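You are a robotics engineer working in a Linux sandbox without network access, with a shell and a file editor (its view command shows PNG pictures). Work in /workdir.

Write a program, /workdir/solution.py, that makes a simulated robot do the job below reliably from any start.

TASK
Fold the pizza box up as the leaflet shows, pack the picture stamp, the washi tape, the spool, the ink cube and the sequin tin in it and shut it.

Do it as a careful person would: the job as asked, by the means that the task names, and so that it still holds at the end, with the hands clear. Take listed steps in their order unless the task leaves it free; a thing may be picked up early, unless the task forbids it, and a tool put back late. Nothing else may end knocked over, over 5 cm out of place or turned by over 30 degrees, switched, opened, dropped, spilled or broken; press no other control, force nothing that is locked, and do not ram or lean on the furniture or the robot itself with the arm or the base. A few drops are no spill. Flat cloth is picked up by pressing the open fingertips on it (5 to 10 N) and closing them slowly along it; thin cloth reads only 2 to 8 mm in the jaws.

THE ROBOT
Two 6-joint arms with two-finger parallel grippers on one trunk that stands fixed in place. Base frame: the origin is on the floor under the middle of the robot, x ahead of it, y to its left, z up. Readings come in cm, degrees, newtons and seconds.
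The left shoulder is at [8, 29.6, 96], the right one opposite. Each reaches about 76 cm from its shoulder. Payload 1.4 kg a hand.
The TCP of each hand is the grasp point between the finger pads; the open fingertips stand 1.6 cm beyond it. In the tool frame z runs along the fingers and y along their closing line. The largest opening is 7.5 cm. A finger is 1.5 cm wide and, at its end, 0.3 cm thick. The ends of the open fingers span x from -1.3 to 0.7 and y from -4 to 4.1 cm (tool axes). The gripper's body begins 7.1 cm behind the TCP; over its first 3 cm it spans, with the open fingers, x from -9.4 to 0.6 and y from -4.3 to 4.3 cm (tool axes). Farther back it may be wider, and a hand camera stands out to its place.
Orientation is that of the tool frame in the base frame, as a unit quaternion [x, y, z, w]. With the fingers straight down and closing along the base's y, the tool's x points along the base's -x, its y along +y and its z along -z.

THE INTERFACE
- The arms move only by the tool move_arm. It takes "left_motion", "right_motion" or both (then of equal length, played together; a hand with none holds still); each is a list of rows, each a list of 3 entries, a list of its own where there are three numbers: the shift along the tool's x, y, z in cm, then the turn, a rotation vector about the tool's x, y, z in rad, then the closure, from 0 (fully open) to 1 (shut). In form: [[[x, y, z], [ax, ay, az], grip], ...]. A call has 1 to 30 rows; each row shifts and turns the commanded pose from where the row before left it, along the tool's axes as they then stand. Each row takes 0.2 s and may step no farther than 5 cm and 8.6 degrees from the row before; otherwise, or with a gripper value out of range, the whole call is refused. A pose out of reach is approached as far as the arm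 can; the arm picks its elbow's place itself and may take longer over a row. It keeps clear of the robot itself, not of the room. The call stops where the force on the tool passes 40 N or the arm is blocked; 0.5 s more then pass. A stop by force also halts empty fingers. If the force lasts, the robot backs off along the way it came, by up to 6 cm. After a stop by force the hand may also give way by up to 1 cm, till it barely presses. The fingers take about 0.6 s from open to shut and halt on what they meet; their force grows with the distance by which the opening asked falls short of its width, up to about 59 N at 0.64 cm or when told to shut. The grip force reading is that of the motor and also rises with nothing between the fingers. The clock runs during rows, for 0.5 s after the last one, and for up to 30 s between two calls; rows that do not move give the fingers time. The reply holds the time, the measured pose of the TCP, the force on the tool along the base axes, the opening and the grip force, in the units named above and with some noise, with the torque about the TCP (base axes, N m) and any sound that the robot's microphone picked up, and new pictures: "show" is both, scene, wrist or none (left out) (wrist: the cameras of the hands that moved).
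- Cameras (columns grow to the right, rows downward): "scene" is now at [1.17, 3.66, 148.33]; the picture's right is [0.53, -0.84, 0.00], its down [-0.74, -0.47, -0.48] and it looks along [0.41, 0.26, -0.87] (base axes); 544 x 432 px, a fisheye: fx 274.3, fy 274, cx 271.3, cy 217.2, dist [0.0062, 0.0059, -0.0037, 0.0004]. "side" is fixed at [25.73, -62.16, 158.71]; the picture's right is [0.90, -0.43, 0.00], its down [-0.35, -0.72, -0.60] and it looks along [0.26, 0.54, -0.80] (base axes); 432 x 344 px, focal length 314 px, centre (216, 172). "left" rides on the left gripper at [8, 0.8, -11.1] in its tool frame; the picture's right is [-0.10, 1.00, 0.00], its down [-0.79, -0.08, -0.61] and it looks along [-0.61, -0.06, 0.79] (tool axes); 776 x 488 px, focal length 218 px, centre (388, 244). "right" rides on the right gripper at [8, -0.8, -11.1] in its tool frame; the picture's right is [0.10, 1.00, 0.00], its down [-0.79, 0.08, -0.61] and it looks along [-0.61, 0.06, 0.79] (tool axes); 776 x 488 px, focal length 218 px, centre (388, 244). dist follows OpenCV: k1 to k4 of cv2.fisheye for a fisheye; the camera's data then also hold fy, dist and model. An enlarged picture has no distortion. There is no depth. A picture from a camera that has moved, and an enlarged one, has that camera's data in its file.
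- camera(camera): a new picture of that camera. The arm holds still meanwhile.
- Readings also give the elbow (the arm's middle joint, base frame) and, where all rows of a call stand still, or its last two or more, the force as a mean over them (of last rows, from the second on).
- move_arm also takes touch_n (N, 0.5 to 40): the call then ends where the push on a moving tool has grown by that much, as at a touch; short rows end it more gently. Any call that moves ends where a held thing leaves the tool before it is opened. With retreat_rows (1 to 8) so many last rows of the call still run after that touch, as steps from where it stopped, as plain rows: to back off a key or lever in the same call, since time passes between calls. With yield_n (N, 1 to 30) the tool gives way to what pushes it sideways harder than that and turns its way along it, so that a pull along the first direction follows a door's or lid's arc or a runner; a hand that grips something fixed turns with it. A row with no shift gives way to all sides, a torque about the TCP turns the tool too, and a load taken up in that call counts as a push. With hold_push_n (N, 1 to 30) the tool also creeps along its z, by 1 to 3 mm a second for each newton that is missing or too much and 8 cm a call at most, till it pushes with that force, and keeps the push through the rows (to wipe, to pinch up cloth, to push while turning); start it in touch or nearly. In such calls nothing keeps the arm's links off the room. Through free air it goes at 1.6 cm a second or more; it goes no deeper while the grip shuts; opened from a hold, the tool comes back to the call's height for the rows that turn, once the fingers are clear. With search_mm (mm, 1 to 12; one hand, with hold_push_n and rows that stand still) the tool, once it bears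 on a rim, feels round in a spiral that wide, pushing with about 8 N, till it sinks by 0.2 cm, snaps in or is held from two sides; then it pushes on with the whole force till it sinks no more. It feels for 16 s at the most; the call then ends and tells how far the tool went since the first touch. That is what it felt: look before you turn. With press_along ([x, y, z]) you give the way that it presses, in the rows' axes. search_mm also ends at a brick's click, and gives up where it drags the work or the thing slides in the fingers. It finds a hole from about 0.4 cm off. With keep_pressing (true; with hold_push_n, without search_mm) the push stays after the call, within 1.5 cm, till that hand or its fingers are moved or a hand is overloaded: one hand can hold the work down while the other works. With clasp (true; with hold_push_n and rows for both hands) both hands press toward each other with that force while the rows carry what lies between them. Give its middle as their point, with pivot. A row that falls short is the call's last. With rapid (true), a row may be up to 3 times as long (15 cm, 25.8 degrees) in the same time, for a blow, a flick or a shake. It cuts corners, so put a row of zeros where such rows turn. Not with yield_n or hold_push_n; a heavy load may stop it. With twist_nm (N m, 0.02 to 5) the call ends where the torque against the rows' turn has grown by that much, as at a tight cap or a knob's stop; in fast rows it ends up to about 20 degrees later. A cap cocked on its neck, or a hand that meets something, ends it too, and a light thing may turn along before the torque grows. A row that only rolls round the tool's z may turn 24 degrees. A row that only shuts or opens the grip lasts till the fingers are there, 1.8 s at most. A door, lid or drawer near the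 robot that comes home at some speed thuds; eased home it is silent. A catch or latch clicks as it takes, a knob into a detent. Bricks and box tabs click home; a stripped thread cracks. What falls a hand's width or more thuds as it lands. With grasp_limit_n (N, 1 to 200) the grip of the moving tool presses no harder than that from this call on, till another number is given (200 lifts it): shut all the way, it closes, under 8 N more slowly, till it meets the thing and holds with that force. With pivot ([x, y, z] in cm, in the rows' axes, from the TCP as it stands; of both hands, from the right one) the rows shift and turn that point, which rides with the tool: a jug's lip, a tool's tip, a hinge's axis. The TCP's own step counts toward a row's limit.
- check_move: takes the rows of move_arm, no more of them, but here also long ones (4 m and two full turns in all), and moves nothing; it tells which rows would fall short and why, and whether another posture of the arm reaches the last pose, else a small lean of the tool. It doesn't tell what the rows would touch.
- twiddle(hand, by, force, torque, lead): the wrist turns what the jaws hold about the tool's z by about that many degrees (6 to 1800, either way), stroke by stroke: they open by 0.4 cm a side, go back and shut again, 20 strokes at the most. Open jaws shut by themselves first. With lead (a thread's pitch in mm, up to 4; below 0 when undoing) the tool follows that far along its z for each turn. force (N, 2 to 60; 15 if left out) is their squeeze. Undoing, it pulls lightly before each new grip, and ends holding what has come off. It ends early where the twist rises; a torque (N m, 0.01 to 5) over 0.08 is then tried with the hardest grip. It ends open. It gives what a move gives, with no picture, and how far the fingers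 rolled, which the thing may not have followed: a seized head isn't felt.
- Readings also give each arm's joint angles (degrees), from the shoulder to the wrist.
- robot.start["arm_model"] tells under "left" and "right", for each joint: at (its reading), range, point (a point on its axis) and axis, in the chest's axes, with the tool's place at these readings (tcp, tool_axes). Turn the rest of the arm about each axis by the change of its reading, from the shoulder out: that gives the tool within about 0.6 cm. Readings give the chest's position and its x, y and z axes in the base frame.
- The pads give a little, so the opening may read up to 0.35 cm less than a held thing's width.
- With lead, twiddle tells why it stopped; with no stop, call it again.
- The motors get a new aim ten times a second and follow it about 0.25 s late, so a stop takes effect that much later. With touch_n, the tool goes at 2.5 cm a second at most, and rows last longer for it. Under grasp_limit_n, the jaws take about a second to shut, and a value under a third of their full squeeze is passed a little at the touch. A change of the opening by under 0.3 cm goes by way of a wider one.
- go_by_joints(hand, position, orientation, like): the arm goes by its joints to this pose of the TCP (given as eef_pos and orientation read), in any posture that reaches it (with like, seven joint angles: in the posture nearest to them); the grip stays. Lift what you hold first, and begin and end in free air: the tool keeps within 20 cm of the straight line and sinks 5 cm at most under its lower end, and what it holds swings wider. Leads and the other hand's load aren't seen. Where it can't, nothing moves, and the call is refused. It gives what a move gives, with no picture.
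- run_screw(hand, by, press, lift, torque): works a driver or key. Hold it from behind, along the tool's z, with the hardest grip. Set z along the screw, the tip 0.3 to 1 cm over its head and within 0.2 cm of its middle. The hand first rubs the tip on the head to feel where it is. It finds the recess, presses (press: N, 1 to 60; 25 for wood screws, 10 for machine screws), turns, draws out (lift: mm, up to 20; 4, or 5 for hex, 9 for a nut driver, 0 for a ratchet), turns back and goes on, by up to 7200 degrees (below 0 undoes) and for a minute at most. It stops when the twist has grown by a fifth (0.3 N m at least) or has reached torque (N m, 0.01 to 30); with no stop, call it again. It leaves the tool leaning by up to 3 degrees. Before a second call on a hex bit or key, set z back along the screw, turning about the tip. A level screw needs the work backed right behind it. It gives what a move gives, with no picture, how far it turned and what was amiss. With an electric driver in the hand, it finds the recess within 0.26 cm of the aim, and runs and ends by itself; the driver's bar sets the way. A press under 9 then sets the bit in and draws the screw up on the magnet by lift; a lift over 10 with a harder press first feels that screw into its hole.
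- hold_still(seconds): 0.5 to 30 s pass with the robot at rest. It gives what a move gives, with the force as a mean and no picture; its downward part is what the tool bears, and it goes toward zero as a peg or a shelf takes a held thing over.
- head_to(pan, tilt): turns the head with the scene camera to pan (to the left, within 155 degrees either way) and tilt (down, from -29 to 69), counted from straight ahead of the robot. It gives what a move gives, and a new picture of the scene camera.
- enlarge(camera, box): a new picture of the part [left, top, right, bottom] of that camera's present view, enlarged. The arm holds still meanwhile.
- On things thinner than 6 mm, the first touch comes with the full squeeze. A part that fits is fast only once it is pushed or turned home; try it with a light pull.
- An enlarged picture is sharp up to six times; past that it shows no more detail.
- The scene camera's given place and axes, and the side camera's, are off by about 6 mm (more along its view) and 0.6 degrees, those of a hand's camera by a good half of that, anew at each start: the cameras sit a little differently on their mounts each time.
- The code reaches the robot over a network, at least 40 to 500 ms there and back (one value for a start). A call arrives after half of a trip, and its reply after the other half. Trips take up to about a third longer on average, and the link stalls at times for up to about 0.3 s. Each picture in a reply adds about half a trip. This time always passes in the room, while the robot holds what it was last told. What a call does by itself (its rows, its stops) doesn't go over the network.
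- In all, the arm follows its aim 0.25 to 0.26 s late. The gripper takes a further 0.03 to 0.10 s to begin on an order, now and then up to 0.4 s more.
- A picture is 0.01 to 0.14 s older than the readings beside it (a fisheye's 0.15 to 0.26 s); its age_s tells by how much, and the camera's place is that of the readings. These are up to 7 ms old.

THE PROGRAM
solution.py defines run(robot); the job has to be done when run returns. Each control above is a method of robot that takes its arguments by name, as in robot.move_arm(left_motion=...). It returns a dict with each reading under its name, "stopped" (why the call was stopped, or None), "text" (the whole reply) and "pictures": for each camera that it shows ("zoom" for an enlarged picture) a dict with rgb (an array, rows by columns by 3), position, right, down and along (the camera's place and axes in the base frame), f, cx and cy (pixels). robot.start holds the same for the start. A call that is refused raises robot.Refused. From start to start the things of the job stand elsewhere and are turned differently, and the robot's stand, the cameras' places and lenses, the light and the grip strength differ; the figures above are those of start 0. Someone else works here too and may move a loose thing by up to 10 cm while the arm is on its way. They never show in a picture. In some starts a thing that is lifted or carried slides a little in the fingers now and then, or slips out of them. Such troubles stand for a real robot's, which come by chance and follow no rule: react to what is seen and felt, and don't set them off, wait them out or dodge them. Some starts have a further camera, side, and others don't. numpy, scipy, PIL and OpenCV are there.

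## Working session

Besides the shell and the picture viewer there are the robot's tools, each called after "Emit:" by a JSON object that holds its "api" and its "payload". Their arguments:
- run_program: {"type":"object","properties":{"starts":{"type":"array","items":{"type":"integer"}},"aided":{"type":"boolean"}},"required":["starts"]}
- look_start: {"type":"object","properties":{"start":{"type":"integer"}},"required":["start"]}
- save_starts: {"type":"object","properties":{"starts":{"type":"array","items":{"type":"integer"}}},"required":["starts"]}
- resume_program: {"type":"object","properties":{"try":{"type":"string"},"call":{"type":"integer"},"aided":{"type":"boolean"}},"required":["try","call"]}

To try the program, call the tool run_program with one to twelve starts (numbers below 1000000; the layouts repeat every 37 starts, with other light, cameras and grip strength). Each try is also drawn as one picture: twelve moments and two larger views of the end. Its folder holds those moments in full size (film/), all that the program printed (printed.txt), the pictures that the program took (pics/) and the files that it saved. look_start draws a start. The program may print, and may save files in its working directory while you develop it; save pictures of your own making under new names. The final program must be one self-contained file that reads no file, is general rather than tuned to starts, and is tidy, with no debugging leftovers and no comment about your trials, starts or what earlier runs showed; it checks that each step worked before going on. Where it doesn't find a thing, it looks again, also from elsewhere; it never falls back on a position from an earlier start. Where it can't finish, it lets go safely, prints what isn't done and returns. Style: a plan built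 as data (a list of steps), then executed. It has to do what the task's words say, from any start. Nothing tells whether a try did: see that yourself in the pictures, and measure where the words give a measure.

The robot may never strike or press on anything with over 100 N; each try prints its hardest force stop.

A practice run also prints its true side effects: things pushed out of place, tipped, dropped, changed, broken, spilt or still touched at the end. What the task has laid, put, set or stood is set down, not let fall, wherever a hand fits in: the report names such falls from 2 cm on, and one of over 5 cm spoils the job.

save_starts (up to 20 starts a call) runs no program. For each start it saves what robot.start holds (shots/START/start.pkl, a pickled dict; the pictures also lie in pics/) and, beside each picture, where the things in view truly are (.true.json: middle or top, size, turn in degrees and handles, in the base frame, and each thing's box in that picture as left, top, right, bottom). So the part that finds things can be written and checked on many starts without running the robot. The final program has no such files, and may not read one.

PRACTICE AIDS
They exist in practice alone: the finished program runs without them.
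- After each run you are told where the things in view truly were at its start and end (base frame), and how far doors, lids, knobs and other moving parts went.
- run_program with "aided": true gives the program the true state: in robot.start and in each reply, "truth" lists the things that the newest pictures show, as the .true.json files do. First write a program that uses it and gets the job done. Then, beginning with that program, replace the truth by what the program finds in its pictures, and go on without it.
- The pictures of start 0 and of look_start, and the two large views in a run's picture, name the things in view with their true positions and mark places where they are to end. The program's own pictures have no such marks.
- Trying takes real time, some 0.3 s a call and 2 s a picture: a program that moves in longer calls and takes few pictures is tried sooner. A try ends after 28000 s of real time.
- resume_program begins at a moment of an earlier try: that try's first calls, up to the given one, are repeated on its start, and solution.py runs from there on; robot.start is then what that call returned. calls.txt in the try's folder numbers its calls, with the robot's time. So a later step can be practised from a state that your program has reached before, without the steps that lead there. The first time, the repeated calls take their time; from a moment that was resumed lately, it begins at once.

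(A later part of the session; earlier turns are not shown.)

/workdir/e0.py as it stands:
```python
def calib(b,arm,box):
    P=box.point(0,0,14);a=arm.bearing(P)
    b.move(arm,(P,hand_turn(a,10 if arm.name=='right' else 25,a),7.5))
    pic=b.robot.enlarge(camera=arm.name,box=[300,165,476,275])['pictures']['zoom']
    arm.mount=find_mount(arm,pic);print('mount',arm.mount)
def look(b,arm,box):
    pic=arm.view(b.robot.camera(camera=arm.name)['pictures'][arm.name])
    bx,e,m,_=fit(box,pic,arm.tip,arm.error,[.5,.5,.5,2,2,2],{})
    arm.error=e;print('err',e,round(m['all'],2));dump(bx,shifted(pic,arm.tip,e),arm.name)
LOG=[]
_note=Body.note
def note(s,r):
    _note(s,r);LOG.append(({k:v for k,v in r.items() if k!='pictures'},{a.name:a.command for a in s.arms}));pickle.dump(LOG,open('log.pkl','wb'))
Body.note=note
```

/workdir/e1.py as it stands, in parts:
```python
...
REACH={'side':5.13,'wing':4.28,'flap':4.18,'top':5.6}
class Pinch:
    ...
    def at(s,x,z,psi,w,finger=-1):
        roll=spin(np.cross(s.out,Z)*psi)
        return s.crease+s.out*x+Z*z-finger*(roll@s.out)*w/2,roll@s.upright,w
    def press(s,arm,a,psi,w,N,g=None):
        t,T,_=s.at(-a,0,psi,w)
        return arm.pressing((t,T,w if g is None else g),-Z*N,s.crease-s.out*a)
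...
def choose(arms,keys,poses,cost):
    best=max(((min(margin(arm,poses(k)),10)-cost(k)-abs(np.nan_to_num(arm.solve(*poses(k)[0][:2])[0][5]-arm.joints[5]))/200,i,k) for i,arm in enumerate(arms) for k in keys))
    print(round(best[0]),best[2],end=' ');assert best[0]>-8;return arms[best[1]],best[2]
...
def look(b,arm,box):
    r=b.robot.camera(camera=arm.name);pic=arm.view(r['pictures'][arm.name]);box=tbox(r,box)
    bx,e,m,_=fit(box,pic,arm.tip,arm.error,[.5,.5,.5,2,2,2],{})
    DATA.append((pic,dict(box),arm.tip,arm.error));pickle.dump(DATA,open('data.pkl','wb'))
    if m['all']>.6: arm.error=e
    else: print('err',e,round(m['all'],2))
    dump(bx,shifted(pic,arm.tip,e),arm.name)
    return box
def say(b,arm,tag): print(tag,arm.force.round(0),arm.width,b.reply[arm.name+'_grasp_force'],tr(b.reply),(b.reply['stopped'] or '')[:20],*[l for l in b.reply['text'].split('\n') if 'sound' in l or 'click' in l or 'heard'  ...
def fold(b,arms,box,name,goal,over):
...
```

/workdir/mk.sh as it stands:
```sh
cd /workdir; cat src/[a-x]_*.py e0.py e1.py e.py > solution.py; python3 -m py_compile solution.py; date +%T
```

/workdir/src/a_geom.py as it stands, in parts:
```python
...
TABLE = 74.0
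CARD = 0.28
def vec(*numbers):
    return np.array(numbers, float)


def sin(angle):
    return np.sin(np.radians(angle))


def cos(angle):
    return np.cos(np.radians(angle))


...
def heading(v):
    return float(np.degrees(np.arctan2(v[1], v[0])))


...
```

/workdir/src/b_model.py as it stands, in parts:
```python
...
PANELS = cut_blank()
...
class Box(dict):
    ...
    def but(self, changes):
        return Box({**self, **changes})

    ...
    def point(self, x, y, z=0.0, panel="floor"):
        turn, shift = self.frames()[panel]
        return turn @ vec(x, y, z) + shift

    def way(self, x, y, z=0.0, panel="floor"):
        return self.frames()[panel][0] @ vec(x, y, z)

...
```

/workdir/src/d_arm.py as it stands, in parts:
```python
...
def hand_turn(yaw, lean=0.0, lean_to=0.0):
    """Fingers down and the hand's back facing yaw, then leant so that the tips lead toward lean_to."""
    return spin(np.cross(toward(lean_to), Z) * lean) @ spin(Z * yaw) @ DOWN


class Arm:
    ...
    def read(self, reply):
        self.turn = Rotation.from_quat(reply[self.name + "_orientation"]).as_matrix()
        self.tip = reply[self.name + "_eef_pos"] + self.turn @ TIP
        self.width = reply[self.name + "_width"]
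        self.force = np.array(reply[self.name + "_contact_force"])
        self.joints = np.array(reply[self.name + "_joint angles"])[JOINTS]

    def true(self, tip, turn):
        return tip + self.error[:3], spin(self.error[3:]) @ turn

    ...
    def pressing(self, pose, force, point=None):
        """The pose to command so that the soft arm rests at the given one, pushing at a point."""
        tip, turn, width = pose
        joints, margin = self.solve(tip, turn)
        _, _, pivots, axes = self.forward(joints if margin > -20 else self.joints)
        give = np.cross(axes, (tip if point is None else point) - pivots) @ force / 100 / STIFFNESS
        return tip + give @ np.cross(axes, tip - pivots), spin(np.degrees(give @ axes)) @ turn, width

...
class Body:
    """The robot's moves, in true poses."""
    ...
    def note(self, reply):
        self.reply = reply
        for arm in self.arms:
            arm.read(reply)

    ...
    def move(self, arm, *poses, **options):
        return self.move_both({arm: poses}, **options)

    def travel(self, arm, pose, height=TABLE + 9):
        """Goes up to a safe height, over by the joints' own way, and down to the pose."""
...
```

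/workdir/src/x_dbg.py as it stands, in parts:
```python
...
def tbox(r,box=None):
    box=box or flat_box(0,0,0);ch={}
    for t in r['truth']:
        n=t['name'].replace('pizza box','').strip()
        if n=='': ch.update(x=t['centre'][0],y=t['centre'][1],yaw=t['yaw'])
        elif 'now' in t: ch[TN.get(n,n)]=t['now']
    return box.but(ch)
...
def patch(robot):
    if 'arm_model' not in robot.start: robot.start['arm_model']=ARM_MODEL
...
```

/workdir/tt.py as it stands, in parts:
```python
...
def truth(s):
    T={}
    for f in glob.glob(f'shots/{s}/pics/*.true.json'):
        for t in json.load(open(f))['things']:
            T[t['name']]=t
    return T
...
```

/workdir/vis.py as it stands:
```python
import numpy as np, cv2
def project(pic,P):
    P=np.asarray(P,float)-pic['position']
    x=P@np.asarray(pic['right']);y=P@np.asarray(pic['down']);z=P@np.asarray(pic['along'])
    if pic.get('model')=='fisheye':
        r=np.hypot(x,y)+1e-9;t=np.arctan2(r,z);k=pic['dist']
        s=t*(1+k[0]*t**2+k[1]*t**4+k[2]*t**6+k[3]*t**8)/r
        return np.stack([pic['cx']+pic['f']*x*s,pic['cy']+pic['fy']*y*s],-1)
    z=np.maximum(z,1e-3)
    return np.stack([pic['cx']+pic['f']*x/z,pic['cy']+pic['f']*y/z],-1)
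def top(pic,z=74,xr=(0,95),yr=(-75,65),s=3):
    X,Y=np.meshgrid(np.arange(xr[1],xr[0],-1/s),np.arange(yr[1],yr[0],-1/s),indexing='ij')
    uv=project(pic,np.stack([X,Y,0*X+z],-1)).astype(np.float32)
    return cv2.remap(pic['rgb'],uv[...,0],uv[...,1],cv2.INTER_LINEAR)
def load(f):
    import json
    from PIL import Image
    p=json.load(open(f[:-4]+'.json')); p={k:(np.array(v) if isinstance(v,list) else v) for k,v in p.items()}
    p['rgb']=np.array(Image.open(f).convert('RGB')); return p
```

```bash
cd /workdir && cat e1.py e.py dev.py lg.py; nproc; free -g
```

```text
import itertools
REACH={'side':5.13,'wing':4.28,'flap':4.18,'top':5.6}
class Pinch:
    def __init__(s,box,name,station,flip,pitch):
        _,at,out,_=PANELS[name]
        s.out=box.way(*out);s.crease=box.point(at[0],at[1],CARD)+np.cross(Z,s.out)*station
        s.upright=hand_turn(heading(s.out)+90*flip)@spin(-Y*pitch)
        s.crease=s.crease+Z*.6*abs(sin(pitch))
    def at(s,x,z,psi,w,finger=-1):
        roll=spin(np.cross(s.out,Z)*psi)
        return s.crease+s.out*x+Z*z-finger*(roll@s.out)*w/2,roll@s.upright,w
    def press(s,arm,a,psi,w,N,g=None):
        t,T,_=s.at(-a,0,psi,w)
        return arm.pressing((t,T,w if g is None else g),-Z*N,s.crease-s.out*a)
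def margin(arm,poses):
    return arm.solve(*[np.array(c) for c in zip(*[arm.as_read(*p[:2]) for p in poses])])[1].min()
def choose(arms,keys,poses,cost):
    best=max(((min(margin(arm,poses(k)),10)-cost(k)-abs(np.nan_to_num(arm.solve(*poses(k)[0][:2])[0][5]-arm.joints[5]))/200,i,k) for i,arm in enumerate(arms) for k in keys))
    print(round(best[0]),best[2],end=' ');assert best[0]>-8;return arms[best[1]],best[2]
DATA=[]
def look(b,arm,box):
    r=b.robot.camera(camera=arm.name);pic=arm.view(r['pictures'][arm.name]);box=tbox(r,box)
    bx,e,m,_=fit(box,pic,arm.tip,arm.error,[.5,.5,.5,2,2,2],{})
    DATA.append((pic,dict(box),arm.tip,arm.error));pickle.dump(DATA,open('data.pkl','wb'))
    if m['all']>.6: arm.error=e
    else: print('err',e,round(m['all'],2))
    dump(bx,shifted(pic,arm.tip,e),arm.name)
    return box
def say(b,arm,tag): print(tag,arm.force.round(0),arm.width,b.reply[arm.name+'_grasp_force'],tr(b.reply),(b.reply['stopped'] or '')[:20],*[l for l in b.reply['text'].split('\n') if 'sound' in l or 'click' in l or 'heard' in l])
def fold(b,arms,box,name,goal,over):
    L=REACH[name.split()[-1]]
    ang=lambda box: box[name]+(box['inner'] if name=='top' else 0)
    arm,key=choose(arms,list(itertools.product((-2,0,2),(1,-1),(-10,0,10,20,30))),lambda k:[Pinch(box,name,*k).at(x,z,p,7.5) for x,z,p in ((-1.5,0,-10),(-2,0,32),(-5,0,26),(-2,7,0))],lambda k:abs(k[0])*.3+abs(k[2])*.1)
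    for k in range(7):
        P=Pinch(box,name,*key);p=ang(box)
        b.travel(arm,P.at(L*cos(p)+.7,L*sin(p)+2,0,7.5,1),TABLE+(9 if k==0 else L*sin(p)+2));box=look(b,arm,box)
        P=Pinch(box,name,*key);p=ang(box)
        if p>goal: break
        def outer():
            t,T=arm.true(arm.tip,arm.turn);return (t-P.crease)@P.out+3.72
        def rec(tag):
            bx=tbox(b.reply,box);print(f' [{tag} {ang(bx):.0f} N{arm.force[2]:.0f} w{arm.width:.1f} S{b.reply[arm.name+"_grasp_force"]:.0f}{" STOP" if b.reply["stopped"] else ""}{" SHORT" if "out of reach" in b.reply["text"] else ""}]',end='')
        def down(a,N): return [P.at(-a,1,0,7.5),P.at(-a,.3,0,7.5),P.press(arm,a,0,7.5,N/2),P.press(arm,a,0,7.5,N)]
        if p<6:
            x=L-1.1;N=27
            b.move(arm,P.at(L+.6,1,-8,7.5,1),P.at(L+.6,-CARD-.05,-8,7.5,1),P.at(x,-CARD-.05,-8,7.5,1),pace=.7)
            for _ in range(2):
                if outer()<L-.15:break
                x-=outer()-L+.5;b.move(arm,P.at(x,-CARD-.1,-8,7.5,1))
            a=7.4-outer()
            b.move(arm,P.press(arm,a,-3,7.5,N),swing=2)
            b.move(arm,*[P.press(arm,a,-3,7.5,N,L-.5)]*4,grasp_limit_n=18)
            a-=(7.5-arm.width)/2;w=arm.width;psi=24
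            b.move(arm,*[P.press(arm,a,q,w,N,L-.5) for q in (-1,1,3)],*[P.press(arm,a,psi,w-.5,N,L-.5)]*8,swing=3);rec('bite')
        elif p<48:
            a=7-L*cos(p);N=24;h=L*sin(p);psi=30
            wd=lambda q: np.sqrt(max(0,L*L-(h+a*sin(q))**2))+a*cos(q)
            b.move(arm,*down(a,N),*[P.press(arm,a,0,7,N,6.4)]*3,grasp_limit_n=11)
            if b.reply[arm.name+'_grasp_force']>4: a+=(arm.width-7)
            reach=psi+np.degrees(np.arcsin(min(1,(h+a*sin(psi))/L)))
            b.move(arm,*[P.press(arm,a,q,wd(q),N,min(6.05,wd(q)-.55)) for q in (3,10,20,*[psi]*(9 if reach<74 else 1))],swing=4);rec(f'roll{reach:.0f}')
            if reach>=74:
                g=a*.85;psi=20;b.move(arm,P.press(arm,a,min(20,reach-66),arm.width,N,arm.command[2]),*[P.press(arm,a,min(20,reach-66),g,N)]*2,*[P.press(arm,a,psi,g,N)]*8,swing=5);rec('slide')
        else:
            a=min(L+.3 if name!='top' else 4.3,6.9-L*cos(p));psi=20;N=20
            w=a*sin(over)/sin(over-psi)
            b.move(arm,*down(a,N),P.press(arm,a,12,7.5,N),
                   P.press(arm,a,psi,a+.5,N),P.press(arm,a,psi,(a+w)/2,N),*[P.press(arm,a,psi,w,N,w-.8)]*20,swing=3,grasp_limit_n=12);rec('over')
        b.move(arm,P.press(arm,a,psi,(arm.width+7.5)/2,15,7.5),P.press(arm,a,psi-6,7.5,12),P.press(arm,a,psi-12,7.5,6),P.at(-a,1,0,7.5))
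        box=tbox(b.reply,box);print(f' ->{ang(box):.0f} ({box["x"]},{box["y"]})')
    say(b,arm,name+' done');return box
def ear(b,arms,box,name):
    side=PANELS[name][0];_,at,out,_=PANELS[name];s=np.sign(at[0])
    def pose(box,flip,angle,z,w):
        bx=box.but({name:angle,side:88});r=(2.6,4.3)[flip]
        return bx.point(s*(8.15+z),at[1]+out[1]*r,CARD/2,name),hand_turn(heading(bx.way(*out,name))+180*flip),w
    arm,flip=choose(arms,(0,1),lambda f:[pose(box,f,a,z,0) for a,z in ((box[name],7),(75,2.5),(145,2.5))],lambda f:f*2)
    b.travel(arm,pose(box,flip,box[name],7,4));box=look(b,arm,box);p=box[name]
    b.move(arm,pose(box,flip,p,7,4),pose(box,flip,p,2.5,4),pose(box,flip,p,2.5,0),grasp_limit_n=200)
    b.move(arm,*[pose(box,flip,a,2.4,0) for a in np.linspace(p,145,12)[1:]],*[pose(box,flip,145,2.4,0)]*12,swing=8.4);say(b,arm,'twist')
    b.move(arm,*[pose(box,flip,a,2.5,0) for a in np.linspace(145,82,5)[1:]],pose(box,flip,82,2.5,2.5),pose(box,flip,82,7,2.5),swing=8.4);say(b,arm,name+' done')
    return look(b,arm,box)
def run(robot):
    patch(robot);b=Body(robot);arm=b.right
    b.note(robot.head_to(pan=-15,tilt=62))
    box=tbox(b.reply)
    b.travel(b.left,(vec(30,40,95),hand_turn(20),7.5));calib(b,arm,box)
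    for n in ('right side','left side'): box=fold(b,[arm],box,n,74,140)
    if min(box['left side'],box['right side'])<70: return
    for n in ('right front ear','right back ear','left back ear'): box=ear(b,[arm],box,n)
    b.travel(arm,(vec(30,-40,95),hand_turn(-20),7.5));calib(b,b.left,box)
    box=ear(b,[b.left],box,'left front ear')
import glob,json,pickle,time
from PIL import Image
for f in sorted(glob.glob('/workdir/src/[a-w]_*.py')): exec(compile(open(f).read(),f,'exec'))
np.set_printoptions(precision=2,suppress=True,linewidth=170)
from vis import load
from tt import truth
def draw(box,pic,k=1):
    im=cv2.resize(pic['rgb'],None,fx=k,fy=k,interpolation=cv2.INTER_CUBIC)
    flat,panel,n,oc=visible_edges(box,pic,edge_image(pic,box))
    for (u,v),o in zip(project(pic,box.carry(flat,panel)),oc):
        cv2.circle(im,(int((u+.5)*k),int((v+.5)*k)),1,(0,0,255) if o else (255,0,0),-1)
    return im
def show(ims,cols=2):
    H=max(i.shape[0] for i in ims);W=max(i.shape[1] for i in ims);cols=min(cols,len(ims))
    M=Image.new('RGB',(W*cols,H*((len(ims)+cols-1)//cols)))
    for k,i in enumerate(ims): M.paste(Image.fromarray(i),(W*(k%cols),H*(k//cols)))
    M.save('/workdir/pics/m.png')
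def truebox(s):
    T=truth(s);b=T['pizza box'];P=[];Q=[]
    for n,q in {'':(0,0),' right side':(10.71,0),' left side':(-10.71,0),' back wall':(0,11.24),' front wall':(0,-11.23),' inner wall':(0,-16.96),' lid':(0,21.92),' lid flap':(0,32.15),' right back ear':(10.7,11.18),' right front ear':(10.7,-11.24),' left front ear':(-10.7,-11.24),' right lid wing':(9.69,22.26)}.items():
        if 'pizza box'+n in T: P.append(complex(*T['pizza box'+n]['centre'][:2]));Q.append(complex(*q))
    P=np.array(P);Q=np.array(Q);r=((P-P.mean())*np.conj(Q-Q.mean())).sum();r/=abs(r);c=P.mean()-r*Q.mean()
    return flat_box(c.real,c.imag,np.degrees(np.angle(r)))
from dev import *
import sys
exec(open('src/x_dbg.py').read())
L=pickle.load(open(f'runs/{sys.argv[1]}/log.pkl','rb'));n=sys.argv[2]
for i,(r,c) in list(enumerate(L))[int(sys.argv[3]):int(sys.argv[4])]:
    T=Rotation.from_quat(r[n+'_orientation']).as_matrix();t=r[n+'_eef_pos']+T@TIP
    print(i,t.round(1),(t-c[n][0]).round(1),np.round(r[n+'_contact_force']),r[n+'_width'],r[n+'_grasp_force'],tr(r)[:70])
2
               total        used        free      shared  buff/cache   available
Mem:               3           0           3           0           0           3
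Swap:              0           0           0
```

View /workdir/start0/pics/000_scene.png

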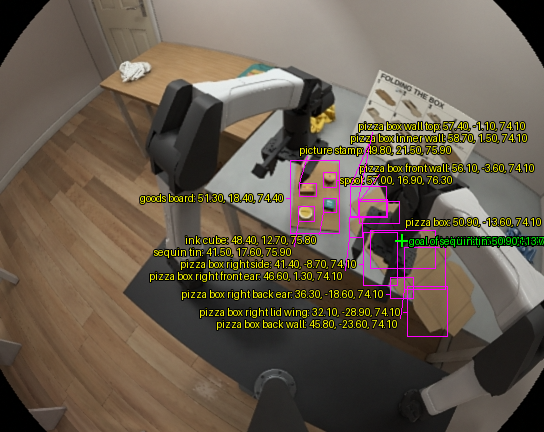

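```bash
cd /workdir && ls runs/027_start8 runs/027_start8/film | head -80; cat runs/027_start8/printed.txt; tail -30 runs/027_start8/calls.txt; ls pics
```

```text
runs/027_start8:
001_right.jpg
002_right.jpg
003_right.jpg
004_right.jpg
005_right.jpg
006_right.jpg
007_right.jpg
008_right.jpg
009_right.jpg
010_right.jpg
011_right.jpg
012_right.jpg
013_right.jpg
014_right.jpg
015_right.jpg
016_right.jpg
017_right.jpg
018_right.jpg
019_right.jpg
020_right.jpg
calls.txt
data.pkl
film
film.png
log.pkl
pics
printed.txt
solution.py

runs/027_start8/film:
00_0s.png
01_8s.png
02_31s.png
03_43s.png
04_63s.png
05_85s.png
06_106s.png
07_123s.png
08_145s.png
09_165s.png
10_200s.png
11_221s.png
mount [ 0.32 -0.06 -0.39]
10 (0, -1, 0)  [bite 32 N25 w5.1 S6] ->14 (40.5,-10.7)
 [roll56 54 N27 w5.8 S3] ->26 (40.5,-10.7)
 [roll68 65 N27 w5.2 S5] ->32 (40.6,-10.7)
 [roll83 84 N28 w4.9 S1] [slide 108 N28 w2.3 S1] ->55 (40.6,-10.8)
 [over 113 N19 w2.2 S4] ->63 (40.9,-10.9)
 [over 133 N21 w2.7 S3] ->74 (41.0,-10.9)
 [over 136 N25 w3.3 S4] ->79 (41.0,-11.0)
right side done [ 5.  3. -2.] 7.45 0.0 41.0,-11.0,177; Rside 79 
8 (-2, 1, 10)  [bite 29 N16 w4.7 S5] ->13 (39.3,-11.1)
 [roll55 45 N21 w6.0 S4] ->24 (38.8,-11.0)
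 [roll71 57 N15 w5.6 S5] ->34 (38.0,-11.1)
 [roll85 88 N19 w4.8 S0] [slide 107 N20 w2.4 S0] ->56 (38.0,-11.1)
 [over 114 N13 w2.2 S4] ->63 (37.6,-11.1)
 [over 134 N16 w2.7 S3] ->75 (37.4,-11.1)
left side done [ 4.  1. -1.] 7.5 0.0 37.4,-11.1,-180; Lside 75; Rside 78 
10 0 twist [3. 0. 9.] 0.24 53.3 37.2,-11.2,180; Lside 74; Rfear 145; Rside 90 
right front ear done [ 2.  1. -2.] 2.51 0.1 37.2,-11.2,180; Lside 74; Rfear 82; Rside 79 
10 0 twist [ 2. -0.  0.] 0.2 52.9 28.1,-7.9,-130; Lside 74; Rbear 94; Rfear 81; Rside 88 
right back ear done [ 0.  0. -3.] 2.52 0.1 28.0,-7.8,-131; Lside 74; Rbear 40; Rfear 81; Rside 79 
7 1 twist [ 4. -1.  8.] 0.18 53.0 28.2,-7.0,-134; Lbear 140; Lside 90; Rbear 41; Rfear 81; Rside 79 
left back ear done [ 3.  2. -2.] 2.52 0.1 28.2,-7.0,-134; Lbear 79; Lside 75; Rbear 41; Rfear 81; Rside 79 
mount [-0.03  0.52 -0.08]
-34 1 Traceback (most recent call last):
  File "<frozen runpy>", line 203, in _run_module_as_main
  File "<frozen runpy>", line 88, in _run_code
  File "solution.py", line 607, in run
    box=ear(b,[b.left],box,'left front ear')
  File "solution.py", line 592, in ear
    arm,flip=choose(arms,(0,1),lambda f:[pose(box,f,a,z,0) for a,z in ((box[name],7),(75,2.5),(145,2.5))],lambda f:f*2)
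             ~~~~~~^^^^^^^^^^^^^^^^^^^^^^^^^^^^^^^^^^^^^^^^^^^^^^^^^^^^^^^^^^^^^^^^^^^^^^^^^^^^^^^^^^^^^^^^^^^^^^^^^^^^
  File "solution.py", line 534, in choose
    print(round(best[0]),best[2],end=' ');assert best[0]>-8;return arms[best[1]],best[2]
                                                 ^^^^^^^^^^
AssertionError
73 149.1 s camera
74 155.9 s move_arm
75 156.8 s move_arm
76 158.3 s move_arm
77 159.8 s move_arm
78 159.9 s camera
79 162.3 s move_arm
80 162.4 s camera
81 164.8 s move_arm
82 171.5 s move_arm
83 172.9 s move_arm
84 175.9 s move_arm
85 176.1 s camera
86 180.2 s move_arm
87 180.4 s camera
88 182.6 s move_arm
89 189.2 s move_arm
90 190.7 s move_arm
91 193.7 s move_arm
92 193.8 s camera
93 199.8 s move_arm
94 200.0 s camera
95 202.2 s move_arm
96 208.8 s move_arm
97 210.3 s move_arm
98 213.3 s move_arm
99 213.4 s camera
100 217.0 s move_arm
101 220.8 s move_arm
102 220.9 s enlarge
m.png
sides0.png
sides1.png
sides2.png
```

View /workdir/runs/027_start8/film.png

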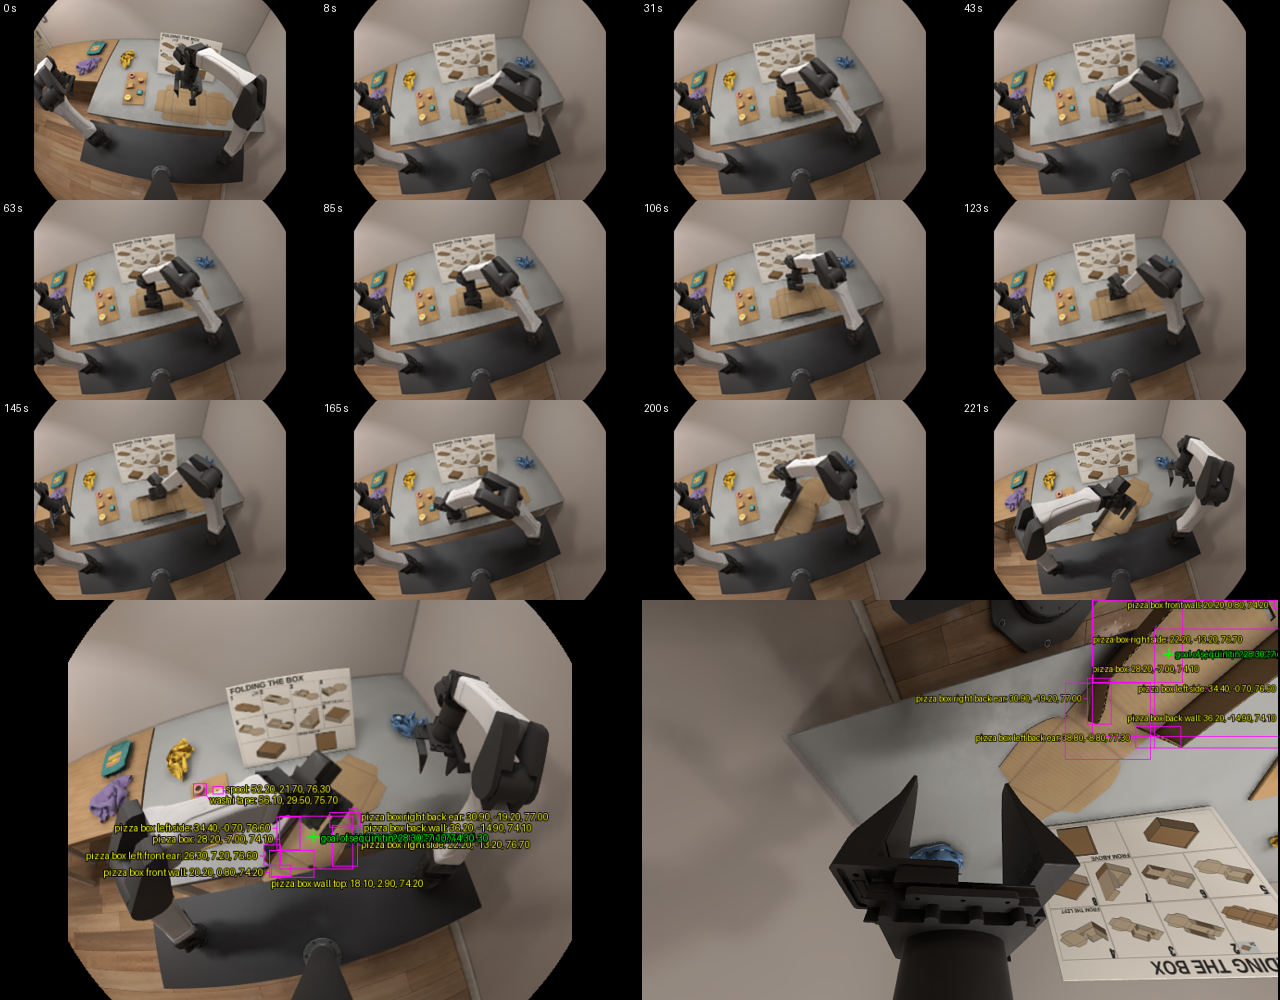

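```bash
cd /workdir && cat tt.py; python3 -c "
from dev import *
T=truth(8)
for k,v in T.items():
    if 'pizza box ' not in k: print(k,{a:b for a,b in v.items() if a not in('name','box')})
print(T['pizza box lid'],T['pizza box inner wall'],T['pizza box wall top'],T['pizza box front wall'],T['pizza box back wall'],T['pizza box lid flap'])
for s in range(37):
    T=truth(s);b=T['pizza box'];g=T.get('goods board');l=[v for k,v in T.items() if 'leaflet' in k]
    print(s,'box %.0f %.0f %.0f'%(*b['centre'][:2],b['yaw']),'board %.0f %.0f %.0f'%(*g['centre'][:2],g['yaw']) if g else '','leaf %.0f %.0f'%tuple(l[0]['centre'][:2]) if l else '',end=' | ' if s%2==0 else '\n')
"
```

```text
import json,glob,pickle
def truth(s):
    T={}
    for f in glob.glob(f'shots/{s}/pics/*.true.json'):
        for t in json.load(open(f))['things']:
            T[t['name']]=t
    return T
if __name__=='__main__':
  names=set()
  for s in range(37):
    T=truth(s); names|=set(T)
    d=pickle.load(open(f'shots/{s}/start.pkl','rb'))
    b=T['pizza box'];g=T.get('goods board',{})
    print(s,b['centre'],b['size'],b['yaw'],'| board',g.get('centre'),g.get('size'),g.get('yaw'),'|',list(d['pictures']),d['chest position'],d['head pan, tilt'],len(T))
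  print(names)
pizza box {'centre': [39.3, -10.4, 74.1], 'size': [16.3, 17.3, 0.3], 'yaw': 179.0, 'tilt': 0, 'foot_top_z': [74.0, 74.3]}
picture stamp {'centre': [46.9, 28.5, 75.9], 'size': [5.0, 3.6, 2.2], 'yaw': -79.0, 'tilt': 0, 'foot_top_z': [74.8, 77.0]}
washi tape {'centre': [56.1, 29.5, 75.7], 'size': [4.2, 4.2, 1.8], 'yaw': -85.0, 'tilt': 0, 'foot_top_z': [74.8, 76.6]}
spool {'centre': [52.2, 21.7, 76.3], 'size': [3.8, 3.8, 3.0], 'yaw': -85.0, 'tilt': 0, 'foot_top_z': [74.8, 77.8]}
ink cube {'centre': [42.6, 20.6, 75.8], 'size': [3.4, 3.4, 2.0], 'yaw': -94.0, 'tilt': 0, 'foot_top_z': [74.8, 76.8]}
sequin tin {'centre': [37.8, 27.6, 75.9], 'size': [4.4, 4.4, 2.2], 'yaw': -85.0, 'tilt': 0, 'foot_top_z': [74.8, 77.0]}Traceback (most recent call last):
  File "<string>", line 6, in <module>
    print(T['pizza box lid'],T['pizza box inner wall'],T['pizza box wall top'],T['pizza box front wall'],T['pizza box back wall'],T['pizza box lid flap'])
          ~^^^^^^^^^^^^^^^^^
KeyError: 'pizza box lid'
```

```bash
cd /workdir && python3 -c "
from dev import *
S={}
for s in range(37):
    T=truth(s);S.update(T);b=T['pizza box'];g=T.get('goods board');l=[v for k,v in T.items() if 'leaflet' in k]
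    print(s,'box %.0f %.0f %.0f'%(*b['centre'][:2],b['yaw']),'board %.0f %.0f %.0f'%(*g['centre'][:2],g['yaw']) if g else '','leaf %.0f %.0f'%tuple(l[0]['centre'][:2]) if l else '',end=' | ' if s%3<2 else '\n')
print({k.replace('pizza box',''):v.get('size') for k,v in S.items() if 'left' not in k}); print(S['pizza box lid'])
"
```

```text
0 box 51 -14 153 board 51 18 -65  | 1 box 51 -24 -6   | 2 box 41 -7 -179 board 47 37 137 
3 box 33 -1 160 board 42 34 41  | 4 box 44 -15 -179 board 51 18 -106  | 5 box 55 -31 144  
6 box 50 -17 178 board 45 21 -159  | 7 box 51 -9 159   | 8 box 39 -10 179  
9 box 45 -19 172   | 10 box 51 -29 172 board 54 7 100  | 11 box 35 -29 148 board 36 25 -108 
12 box 48 -6 170 board 50 29 63  | 13 box 47 -17 169 board 50 13 104  | 14 box 44 -10 153 board 33 27 174 
15 box 48 -19 -168 board 51 24 23  | 16 box 47 -21 171   | 17 box 53 -22 177 board 51 18 -160 
18 box 49 -18 -176 board 45 20 140  | 19 box 44 -31 -13   | 20 box 35 -15 -173 board 41 20 -123 
21 box 35 -15 -171   | 22 box 48 -26 -157 board 46 20 -168  | 23 box 46 -16 -15 board 51 28 -74 
24 box 46 -8 142 board 41 27 -145  | 25 box 50 -14 177   | 26 box 44 -20 163  
27 box 39 -29 -9 board 45 26 58  | 28 box 32 -18 -167 board 39 16 -179  | 29 box 44 -8 173 board 52 21 80 
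30 box 47 -9 -175 board 46 26 76  | 31 box 42 -17 177 board 49 30 -3  | 32 box 47 -14 -174 board 42 26 120 
33 box 38 -13 160   | 34 box 37 -29 -170 board 37 10 -25  | 35 box 33 -31 -172 board 43 4 -85 
36 box 52 -11 157   | {'': [16.3, 17.3, 0.3], 'picture stamp': [5.0, 3.6, 2.2], ' inside': [13.6, 13.6], 'washi tape': [4.2, 4.2, 1.8], 'spool': [3.8, 3.8, 3.0], 'ink cube': [3.4, 3.4, 2.0], 'sequin tin': [4.4, 4.4, 2.2], 'goods board': [15.0, 27.0, 0.8], ' right side': None, ' right back ear': None, ' right front ear': None, ' right lid wing': None, ' back wall': None, ' front wall': None, ' inner wall': None, ' wall top': None, ' lid': None, ' lid flap': None, 'yellow napkin': None}
{'name': 'pizza box lid', 'centre': [43.5, -31.4, 74.1], 'moves': 'turns', 'axis': [-0.92, 0.4, 0.0], 'pivot': [46.7, -23.9, 74.1], 'now': 0.0, 'shut_open': [90.0, 0.0], 'box': [0, 286, 120, 330]}
```

```bash
cd /workdir && python3 lg.py 027_start8 right 16 32
```

```text
16 [ 30.1 -10.6  75.2] [-0.1 -0.1  0. ] [ 3.  3. -2.] 7.48 0.1 40.6,-10.7,178; Rside 32
17 [ 30.8 -10.5  79. ] [-0.1  0.   0. ] [-1. -1.  1.] 7.48 0.1 40.6,-10.7,178; Rside 32
18 [ 30.8 -10.7  73.9] [ 1.1 -0.5  1. ] [-1.  4. 25.] 6.54 1.7 40.6,-10.7,178; Rside 33
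19 [ 32.2 -10.6  75.5] [-2.4 -1.1  2.8] [ 2.  3. 28.] 4.89 1.2 40.6,-10.7,178; Rside 84
20 [ 33.1 -10.7  74.5] [-2.1 -1.   2.1] [ 1.  3. 28.] 2.29 1.4 40.6,-10.8,178; Rside 108
21 [ 31.1 -10.7  75.1] [-0.1 -0.2 -0.1] [ 4.  3. -4.] 7.47 0.1 40.6,-10.8,178; Rside 55
22 [ 32.1 -10.8  80.4] [-0.3 -0.2 -0. ] [-2. -2.  0.] 7.47 0.0 40.6,-10.8,178; Rside 55
23 [ 33.8 -10.8  74.8] [-2.  -0.9  1.8] [ 1.  1. 18.] 2.2 4.0 40.8,-10.8,177; Rside 113
24 [ 33.8 -10.8  74.8] [-2.  -0.9  1.8] [ 1.  0. 19.] 2.2 3.6 40.8,-10.8,177; Rside 113
25 [ 32.2 -10.8  75. ] [-0.1 -0.1 -0.2] [ 2.  2. -3.] 7.47 0.0 40.9,-10.9,177; Rside 63
26 [ 33.1 -10.7  80.8] [-0. -0.  0.] [ 4.  4. -2.] 7.47 0.1 40.9,-10.9,177; Rside 63
27 [ 34.7 -10.8  74.8] [-1.8 -0.7  1.8] [ 5.  2. 21.] 2.69 3.9 40.9,-10.9,177; Rside 133
28 [ 34.7 -10.8  74.8] [-1.8 -0.7  1.8] [ 4.  2. 21.] 2.69 3.4 40.9,-10.9,177; Rside 133
29 [ 33.2 -10.8  75.2] [-0.  -0.2 -0. ] [ 4.  2. -1.] 7.43 0.1 41.0,-10.9,177; Rside 74
30 [ 34.2 -10.7  81.3] [-0.   0.1  0.1] [-3. -1.  0.] 7.43 0.0 41.0,-10.9,177; Rside 74
31 [ 35.5 -10.7  74.9] [-1.5 -0.6  1.8] [ 1.  2. 24.] 3.34 4.4 41.0,-11.0,177; Rbear -3; Rfear -3; Rside 136
```

```bash
cd /workdir && cp e1.py e1_027.py
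python3 - <<'EOF'
s=open('e1.py').read()
i=s.index('def fold(')
s=s[:i]+'''def fold(b,arms,box,name,goal,over,roll=30,stations=(-2,0,2)):
    L=REACH[name.split()[-1]]
    ang=lambda box: box[name]+(box['inner'] if name=='top' else 5 if name=='front' else 0)
    arm,key=choose(arms,list(itertools.product(stations,(1,-1),(-10,0,10,20,30))),lambda k:[Pinch(box,name,*k).at(x,z,p,7.5) for x,z,p in ((-1.5,0,-10 if ang(box)<4 else 0),(-2,0,roll+2),(-5,0,24),(-2,7,0))],lambda k:abs(k[0])*.3+abs(k[2])*.1)
    for k in range(8):
        P=Pinch(box,name,*key);p=ang(box);top=8.5 if name=='front' else L*sin(p)+2
        b.travel(arm,P.at(L*cos(p)+.7,top,0,7.5,1),TABLE+(9 if k==0 else top));box=look(b,arm,box)
        P=Pinch(box,name,*key);p=ang(box)
        if p>goal: break
        def outer():
            t,T=arm.true(arm.tip,arm.turn);return (t-P.crease)@P.out+3.72
        def rec(tag):
            bx=tbox(b.reply,box);print(f' [{tag} {ang(bx):.0f} N{arm.force[2]:.0f} w{arm.width:.1f} S{b.reply[arm.name+"_grasp_force"]:.0f}{" STOP" if b.reply["stopped"] else ""}{" SHORT" if "out of reach" in b.reply["text"] else ""}]',end='')
        def down(a,N): return [P.at(-a,1,0,7.5),P.at(-a,.3,0,7.5),P.press(arm,a,0,7.5,N/2),P.press(arm,a,0,7.5,N)]
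        if p<4:
            x=L-1.1;N=27
            b.move(arm,P.at(L+.6,1,-8,7.5,1),P.at(L+.6,-CARD-.05,-8,7.5,1),P.at(x,-CARD-.05,-8,7.5,1),pace=.7)
            for _ in range(2):
                if outer()<L-.15:break
                x-=outer()-L+.5;b.move(arm,P.at(x,-CARD-.1,-8,7.5,1))
            a=7.4-outer()
            b.move(arm,P.press(arm,a,-3,7.5,N),swing=2)
            b.move(arm,*[P.press(arm,a,-3,7.5,N,L-.5)]*4,grasp_limit_n=18)
            a-=(7.5-arm.width)/2;w=arm.width;psi=roll-4
            b.move(arm,*[P.press(arm,a,q,w,N,L-.5) for q in (-1,1,3)],*[P.press(arm,a,psi,w-.5,N,L-.5)]*14,swing=3);rec('bite')
        elif p<48 or name=='front':
            a=7-L*cos(p);N=24;h=L*sin(p);psi=roll
            wd=lambda q: np.sqrt(max(0,L*L-(h+a*sin(q))**2))+a*cos(q)
            rise=lambda q: np.degrees(np.arcsin(min(1,(h+a*sin(q))/L)))
            while psi>22 and rise(psi)>56 and name!='front': psi-=2
            b.move(arm,*down(a,N),*[P.press(arm,a,0,7,N,6.4)]*3,grasp_limit_n=11)
            if b.reply[arm.name+'_grasp_force']>4: a+=(arm.width-7)
            reach=psi+rise(psi);slide=rise(psi)>46
            b.move(arm,*[P.press(arm,a,q,wd(q),N,min(6.05,wd(q)-.55)) for q in (3,10,20,*[psi]*(1 if slide else 14))],swing=4);rec(f'roll{reach:.0f}')
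            if slide and name=='front':
                g=a*cos(psi)+5.3*cos(over-psi);b.move(arm,*[P.press(arm,a,psi,g,N,min(g-.4,arm.command[2]))]*29);rec('hold')
            elif slide:
                g=a*.85;psi=20;q=min(20,reach-66);b.move(arm,P.press(arm,a,q,arm.width,N,arm.command[2]),P.press(arm,a,q,(g+arm.command[2])/2,N),*[P.press(arm,a,q,g,N)]*2,*[P.press(arm,a,psi,g,N)]*12,swing=5);rec('slide')
        else:
            a=min(L+.5 if name!='top' else 4.3,6.9-L*cos(p));psi=20;N=24
            w=a*sin(over)/sin(over-psi)
            b.move(arm,*down(a,N),P.press(arm,a,12,7.5,N),
                   *[P.press(arm,a+.8,psi,v,N) for v in np.arange(6.5,w,-.5)],*[P.press(arm,a+.8,psi,w,N,w-.8)]*20,swing=3,grasp_limit_n=12);rec('over')
        b.move(arm,P.press(arm,a,psi,(arm.width+7.5)/2,15,7.5),P.press(arm,a,psi-6,7.5,12),P.press(arm,a,psi-12,7.5,6),P.at(-a,1,0,7.5))
        box=tbox(b.reply,box);print(f' ->{ang(box):.0f} ({box["x"]},{box["y"]})')
    say(b,arm,name+' done');return box
def ear(b,arms,box,name):
    side=PANELS[name][0];_,at,out,_=PANELS[name];s=np.sign(at[0])
    def pose(box,flip,angle,z,w):
        bx=box.but({name:angle,side:88});r=(2.6,4.3)[flip]
        return bx.point(s*(8.15+z),at[1]+out[1]*r,CARD/2,name),hand_turn(heading(bx.way(*out,name))+180*flip),w
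    arm,flip=choose(arms,(0,1),lambda f:[pose(box,f,a,z,0) for a,z in ((box[name],7),(75,2.5),(150,2.5))],lambda f:f*2)
    b.travel(arm,pose(box,flip,box[name],7,4));box=look(b,arm,box);p=box[name]
    b.move(arm,pose(box,flip,p,7,4),pose(box,flip,p,2.5,4),pose(box,flip,p,2.5,0),grasp_limit_n=200)
    pr=lambda a,N=10: arm.pressing(pose(box,flip,a,2.45,0),-Z*N,box.point(s*7.5,out[1]*6.5))
    b.move(arm,pr(p),*[pr(a) for a in np.linspace(p,150,12)],*[pr(150)]*16,swing=8.4);say(b,arm,'twist')
    b.move(arm,*[pr(a) for a in np.linspace(150,86,5)[1:]],pose(box,flip,86,2.5,0),pose(box,flip,86,2.5,2.5),pose(box,flip,86,7,2.5),swing=8.4);say(b,arm,name+' done')
    return look(b,arm,box)
def rollin(b,arms,box):
    arm,key=choose(arms,list(itertools.product((-2,0,2),(1,-1),(-10,0,10,20,30))),lambda k:[Pinch(box,'front',*k).at(x,z,0,w) for x,z,w in ((0,9,5),(-3,4,4),(0,1,0))],lambda k:abs(k[0])*.3+abs(k[2])*.1)
    b.travel(arm,Pinch(box,'front',*key).at(0,9,0,6));box=look(b,arm,box);P=Pinch(box,'front',*key)
    f0,t0=box['front'],box['top']+box['inner'];path=[]
    for t in np.linspace(t0,176,13):
        bx=box.but({'front':min(90,f0+.7*(t-t0)),'top':t/2,'inner':t/2})
        p=bx.point(0,-17.7,0,'inner')-P.crease;c=bx.point(0,-13.9,0,'front')-P.crease
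        x,z=p@P.out,bx.point(0,-17.7,0,'inner')[2]-TABLE-CARD
        path.append((x,z,0,c@P.out-x+np.interp(z,(3.6,4.6),(0,1.5))))
    b.move(arm,P.at(path[0][0]+.5,path[0][1]+1,0,path[0][3]))
    for i in range(0,13,2):
        b.move(arm,*[P.at(*q) for q in path[max(0,i-1):i+1]],pace=.5,grasp_limit_n=20,show='wrist');say(b,arm,str(np.round(path[i],1)))
    b.move(arm,*[P.at(-.3,1.8,0,0)]*4);say(b,arm,'pinch')
    b.move(arm,*[arm.pressing(P.at(-.3,1.6,0,0),-Z*12)]*4,show='wrist');say(b,arm,'press')
    b.move(arm,P.at(-1.8,1.8,0,3),P.at(-1.8,8,0,3));say(b,arm,'rolled')
    return look(b,arm,box)
'''
s=s.replace("'top':5.6}","'top':5.6,'front':5.7}")
open('e1.py','w').write(s)
EOF
cat > e.py <<'EOF'
def run(robot):
    patch(robot);b=Body(robot);arm=b.right
    b.note(robot.head_to(pan=-15,tilt=62))
    box=tbox(b.reply)
    b.travel(b.left,(vec(30,40,95),hand_turn(20),7.5));calib(b,arm,box)
    for N,w,d,t in ((8,7.5,vec(0,-5,0),0),(16,7.5,vec(0,-5,0),0),(10,7.5,vec(0,0,0),-8)):
        c=box.point(0,6,CARD);yaw=box['yaw']-180
        b.travel(arm,(c+Z*3,hand_turn(yaw),w),TABLE+3);box=look(b,arm,box)
        b.move(arm,(c+Z*.3,hand_turn(yaw),w),*[arm.pressing((c+d*s,hand_turn(yaw+t*s),w),-Z*N) for s in (0,0,.5,1,1)],pace=.8,swing=3);say(b,arm,f'slide {(arm.true(arm.tip,arm.turn)[0]-c).round(1)}')
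        b.move(arm,(arm.true(arm.tip,arm.turn)[0]+Z,hand_turn(yaw+t),w));box=tbox(b.reply,box)
    box=fold(b,[arm],box,'top',44,110,roll=45)
    for n in ('right side','left side'): box=fold(b,[arm],box,n,73,140)
    if min(box['left side'],box['right side'])<70: return
    for n in ('right back ear','left back ear','right front ear','left front ear'): box=ear(b,[arm],box,n)
    box=fold(b,[arm],box,'top',84,160,roll=20,stations=(0,))
    box=fold(b,[arm],box,'front',56,98,roll=35,stations=(0,))
    box=rollin(b,[arm],box)
EOF
sh mk.sh
```

```text
14:19:05
```

Emit:
{"api": "run_program", "payload": {"starts": [8], "aided": true}}

```text
start 8: the program crashed; ended at 263 s after 120 calls; force stops 0; side effects: none; picture: runs/028_start8/film.png
truly, at the start (base frame, cm): pizza box middle [39.3, -10.4, 74.1], turned 179.0 degrees; picture stamp middle [46.9, 28.5, 75.9], turned -79.0 degrees; pizza box inside top [39.3, -10.6, 74.3], turned 179.0 degrees; washi tape middle [56.1, 29.5, 75.7], turned -85.0 degrees; spool middle [52.2, 21.7, 76.3], turned -85.0 degrees; ink cube middle [42.6, 20.6, 75.8], turned -94.0 degrees; sequin tin middle [37.8, 27.6, 75.9], turned -85.0 degrees; pizza box right side middle [28.6, -10.2, 74.1], turned to -0.0 degrees (shut 90.0, open 0.0); pizza box right front ear middle [28.9, 1.1, 74.1], turned to -0.0 degrees (shut 90.0, open 0.0); pizza box front wall middle [39.6, 0.8, 74.1], turned to -0.0 degrees (shut 90.0, open 0.0); pizza box wall top middle [39.6, 3.7, 74.1], turned to -0.0 degrees (shut 90.0, open 0.0); pizza box right back ear middle [28.4, -21.4, 74.1], turned to 0.0 degrees (shut 90.0, open 0.0); pizza box inner wall middle [39.7, 6.6, 74.1], turned to -0.0 degrees (shut 90.0, open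 0.0); pizza box back wall middle [39.1, -21.6, 74.1], turned to -0.0 degrees (shut 90.0, open 0.0); pizza box left side middle [50.0, -10.6, 74.1], turned to -0.0 degrees (shut 90.0, open 0.0); pizza box left front ear middle [50.3, 0.6, 74.1], turned to -0.0 degrees (shut 90.0, open 0.0)
truly, at the end (base frame, cm): pizza box middle [41.0, -17.1, 74.1], turned 161.0 degrees; picture stamp middle [46.9, 28.5, 75.9], turned -79.0 degrees; pizza box inside top [40.9, -17.3, 74.3], turned 161.0 degrees; washi tape middle [56.1, 29.5, 75.7], turned -85.0 degrees; spool middle [52.2, 21.7, 76.3], turned -85.0 degrees; ink cube middle [42.6, 20.6, 75.8], turned -94.0 degrees; sequin tin middle [37.8, 27.6, 75.9], turned -85.0 degrees; pizza box right front ear middle [38.2, -7.1, 77.3], turned to 86.0 degrees (shut 90.0, open 0.0); pizza box front wall middle [44.7, -6.5, 74.2], turned to 1.1 degrees (shut 90.0, open 0.0); pizza box inner wall middle [46.1, -2.7, 76.6], turned to 68.2 degrees (shut 90.0, open 0.0); pizza box right side middle [32.7, -14.2, 76.6], turned to 76.0 degrees (shut 90.0, open 0.0); pizza box wall top middle [45.7, -3.8, 74.3], turned to 0.7 degrees (shut 90.0, open 0.0); pizza box left front ear middle [53.0, -9.4, 76.6], turned to -1.1 degrees (shut 90.0, open 0.0); pizza box right back ear middle [32.5, -23.3, 77.3], turned to 84.5 degrees (shut 90.0, open 0.0); pizza box left side middle [49.3, -20.0, 76.6], turned to 75.9 degrees (shut 90.0, open 0.0); pizza box left back ear middle [43.7, -28.0, 77.3], turned to 69.1 degrees (shut 90.0, open 0.0)
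truly, parts that move: pizza box right side turns from 90 (shut) to 0 (open) degrees: -0 at the start, -0 to 134.4 on the way, 76 at the end; pizza box right front ear turns from 90 (shut) to 0 (open) degrees: -0 at the start, -0.6 to 150.3 on the way, 86 at the end; pizza box front wall turns from 90 (shut) to 0 (open) degrees: -0 at the start, -0.1 to 1.2 on the way, 1.1 at the end; pizza box wall top turns from 90 (shut) to 0 (open) degrees: -0 at the start, -0 to 10.8 on the way, 0.7 at the end; pizza box right back ear turns from 90 (shut) to 0 (open) degrees: 0 at the start, -2.4 to 148 on the way, 84.5 at the end; pizza box inner wall turns from 90 (shut) to 0 (open) degrees: -0 at the start, -0 to 130.5 on the way, 68.2 at the end; pizza box back wall turns from 90 (shut) to 0 (open) degrees: -0 at the start, -1.2 to 1 on the way, 0 at the end; pizza box left side turns from 90 (shut) to 0 (open) degrees: -0 at the start, -0 to 135 on the way, 75.9 at the end
0.0 39.3,-16.8,176 
10 (0, -1, 0)  [bite 21 N19 w4.9 S0] ->20 (39.0,-19.1)
 [roll78 36 N21 w5.1 S0] ->36 (38.9,-19.5)
 [roll86 95 N25 w4.9 S0] [slide 141 N23 w2.1 S4] ->70 (38.8,-19.5)
top done [ 5.  2. -2.] 7.52 0.1 38.8,-19.5,176; inner wall 69 
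10 (0, -1, 0)  [bite 31 N26 w4.7 S6] ->10 (39.6,-19.7)
 [roll50 48 N28 w5.8 S5] ->23 (39.7,-19.7)
 [roll64 62 N29 w5.4 S4] ->31 (39.8,-19.7)
 [roll81 82 N25 w4.9 S0] [slide 107 N27 w2.3 S0] ->56 (39.7,-19.7)
 [over 134 N23 w2.3 S4] ->76 (39.8,-19.7)
right side done [-2. -0.  0.] 7.52 0.1 39.8,-19.7,176; Rside 76; inner wall 69 
10 (0, 1, 0)  [bite 15 N24 w4.6 S0] ->15 (39.2,-19.8)
 [roll57 55 N26 w5.9 S4] ->27 (38.9,-19.8)
 [roll73 74 N17 w5.4 S4] ->38 (38.7,-19.8)
 [roll79 85 N23 w5.1 S0] [slide 113 N22 w2.7 S5] ->60 (38.7,-19.8)
 [over 135 N13 w2.5 S4] ->76 (38.4,-19.7)
left side done [ 4. -0. -0.] 7.47 0.1 38.4,-19.7,177; Lside 76; Rside 75; inner wall 68 
9 0 twist [ 2. -3.  8.] 0.2 53.4 38.1,-19.3,179; Lside 76; Rbear 148; Rside 91 
right back ear done [ 1. -0. -2.] 2.5 0.0 38.1,-19.3,179; Lside 76; Rbear 85; Rside 76 
8 1 twist [ 1. -4. 18.] 0.2 52.8 41.3,-17.1,161; Lbear 131; Lside 91; Rbear 84; Rside 75 
left back ear done [ 3. -0. -2.] 2.52 0.0 41.3,-17.1,161; Lbear 69; Lside 76; Rbear 84; Rside 75 
10 0 twist [ 2. -2. 20.] 0.23 52.7 41.0,-17.2,161; Lside 76; Rbear 84; Rfear 150; Rside 91; inner wall 68 
right front ear done [ 1. -0. -2.] 2.48 0.1 41.0,-17.1,161; Lbear 69; Lside 76; Rbear 84; Rfear 86; Rside 76; inner wall 68 
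-16 1 Traceback (most recent call last):
  File "<frozen runpy>", line 203, in _run_module_as_main
  File "<frozen runpy>", line 88, in _run_code
  File "solution.py", line 632, in run
    for n in ('right back ear','left back ear','right front ear','left front ear'): box=ear(b,[arm],box,n)
                                                                                        ~~~^^^^^^^^^^^^^^^
  File "solution.py", line 596, in ear
    arm,flip=choose(arms,(0,1),lambda f:[pose(box,f,a,z,0) for a,z in ((box[name],7),(75,2.5),(150,2.5))],lambda f:f*2)
             ~~~~~~^^^^^^^^^^^^^^^^^^^^^^^^^^^^^^^^^^^^^^^^^^^^^^^^^^^^^^^^^^^^^^^^^^^^^^^^^^^^^^^^^^^^^^^^^^^^^^^^^^^^
  File "solution.py", line 534, in choose
    print(round(best[0]),best[2],end=' ');assert best[0]>-8;return arms[best[1]],best[2]
                                                 ^^^^^^^^^^
AssertionError
```

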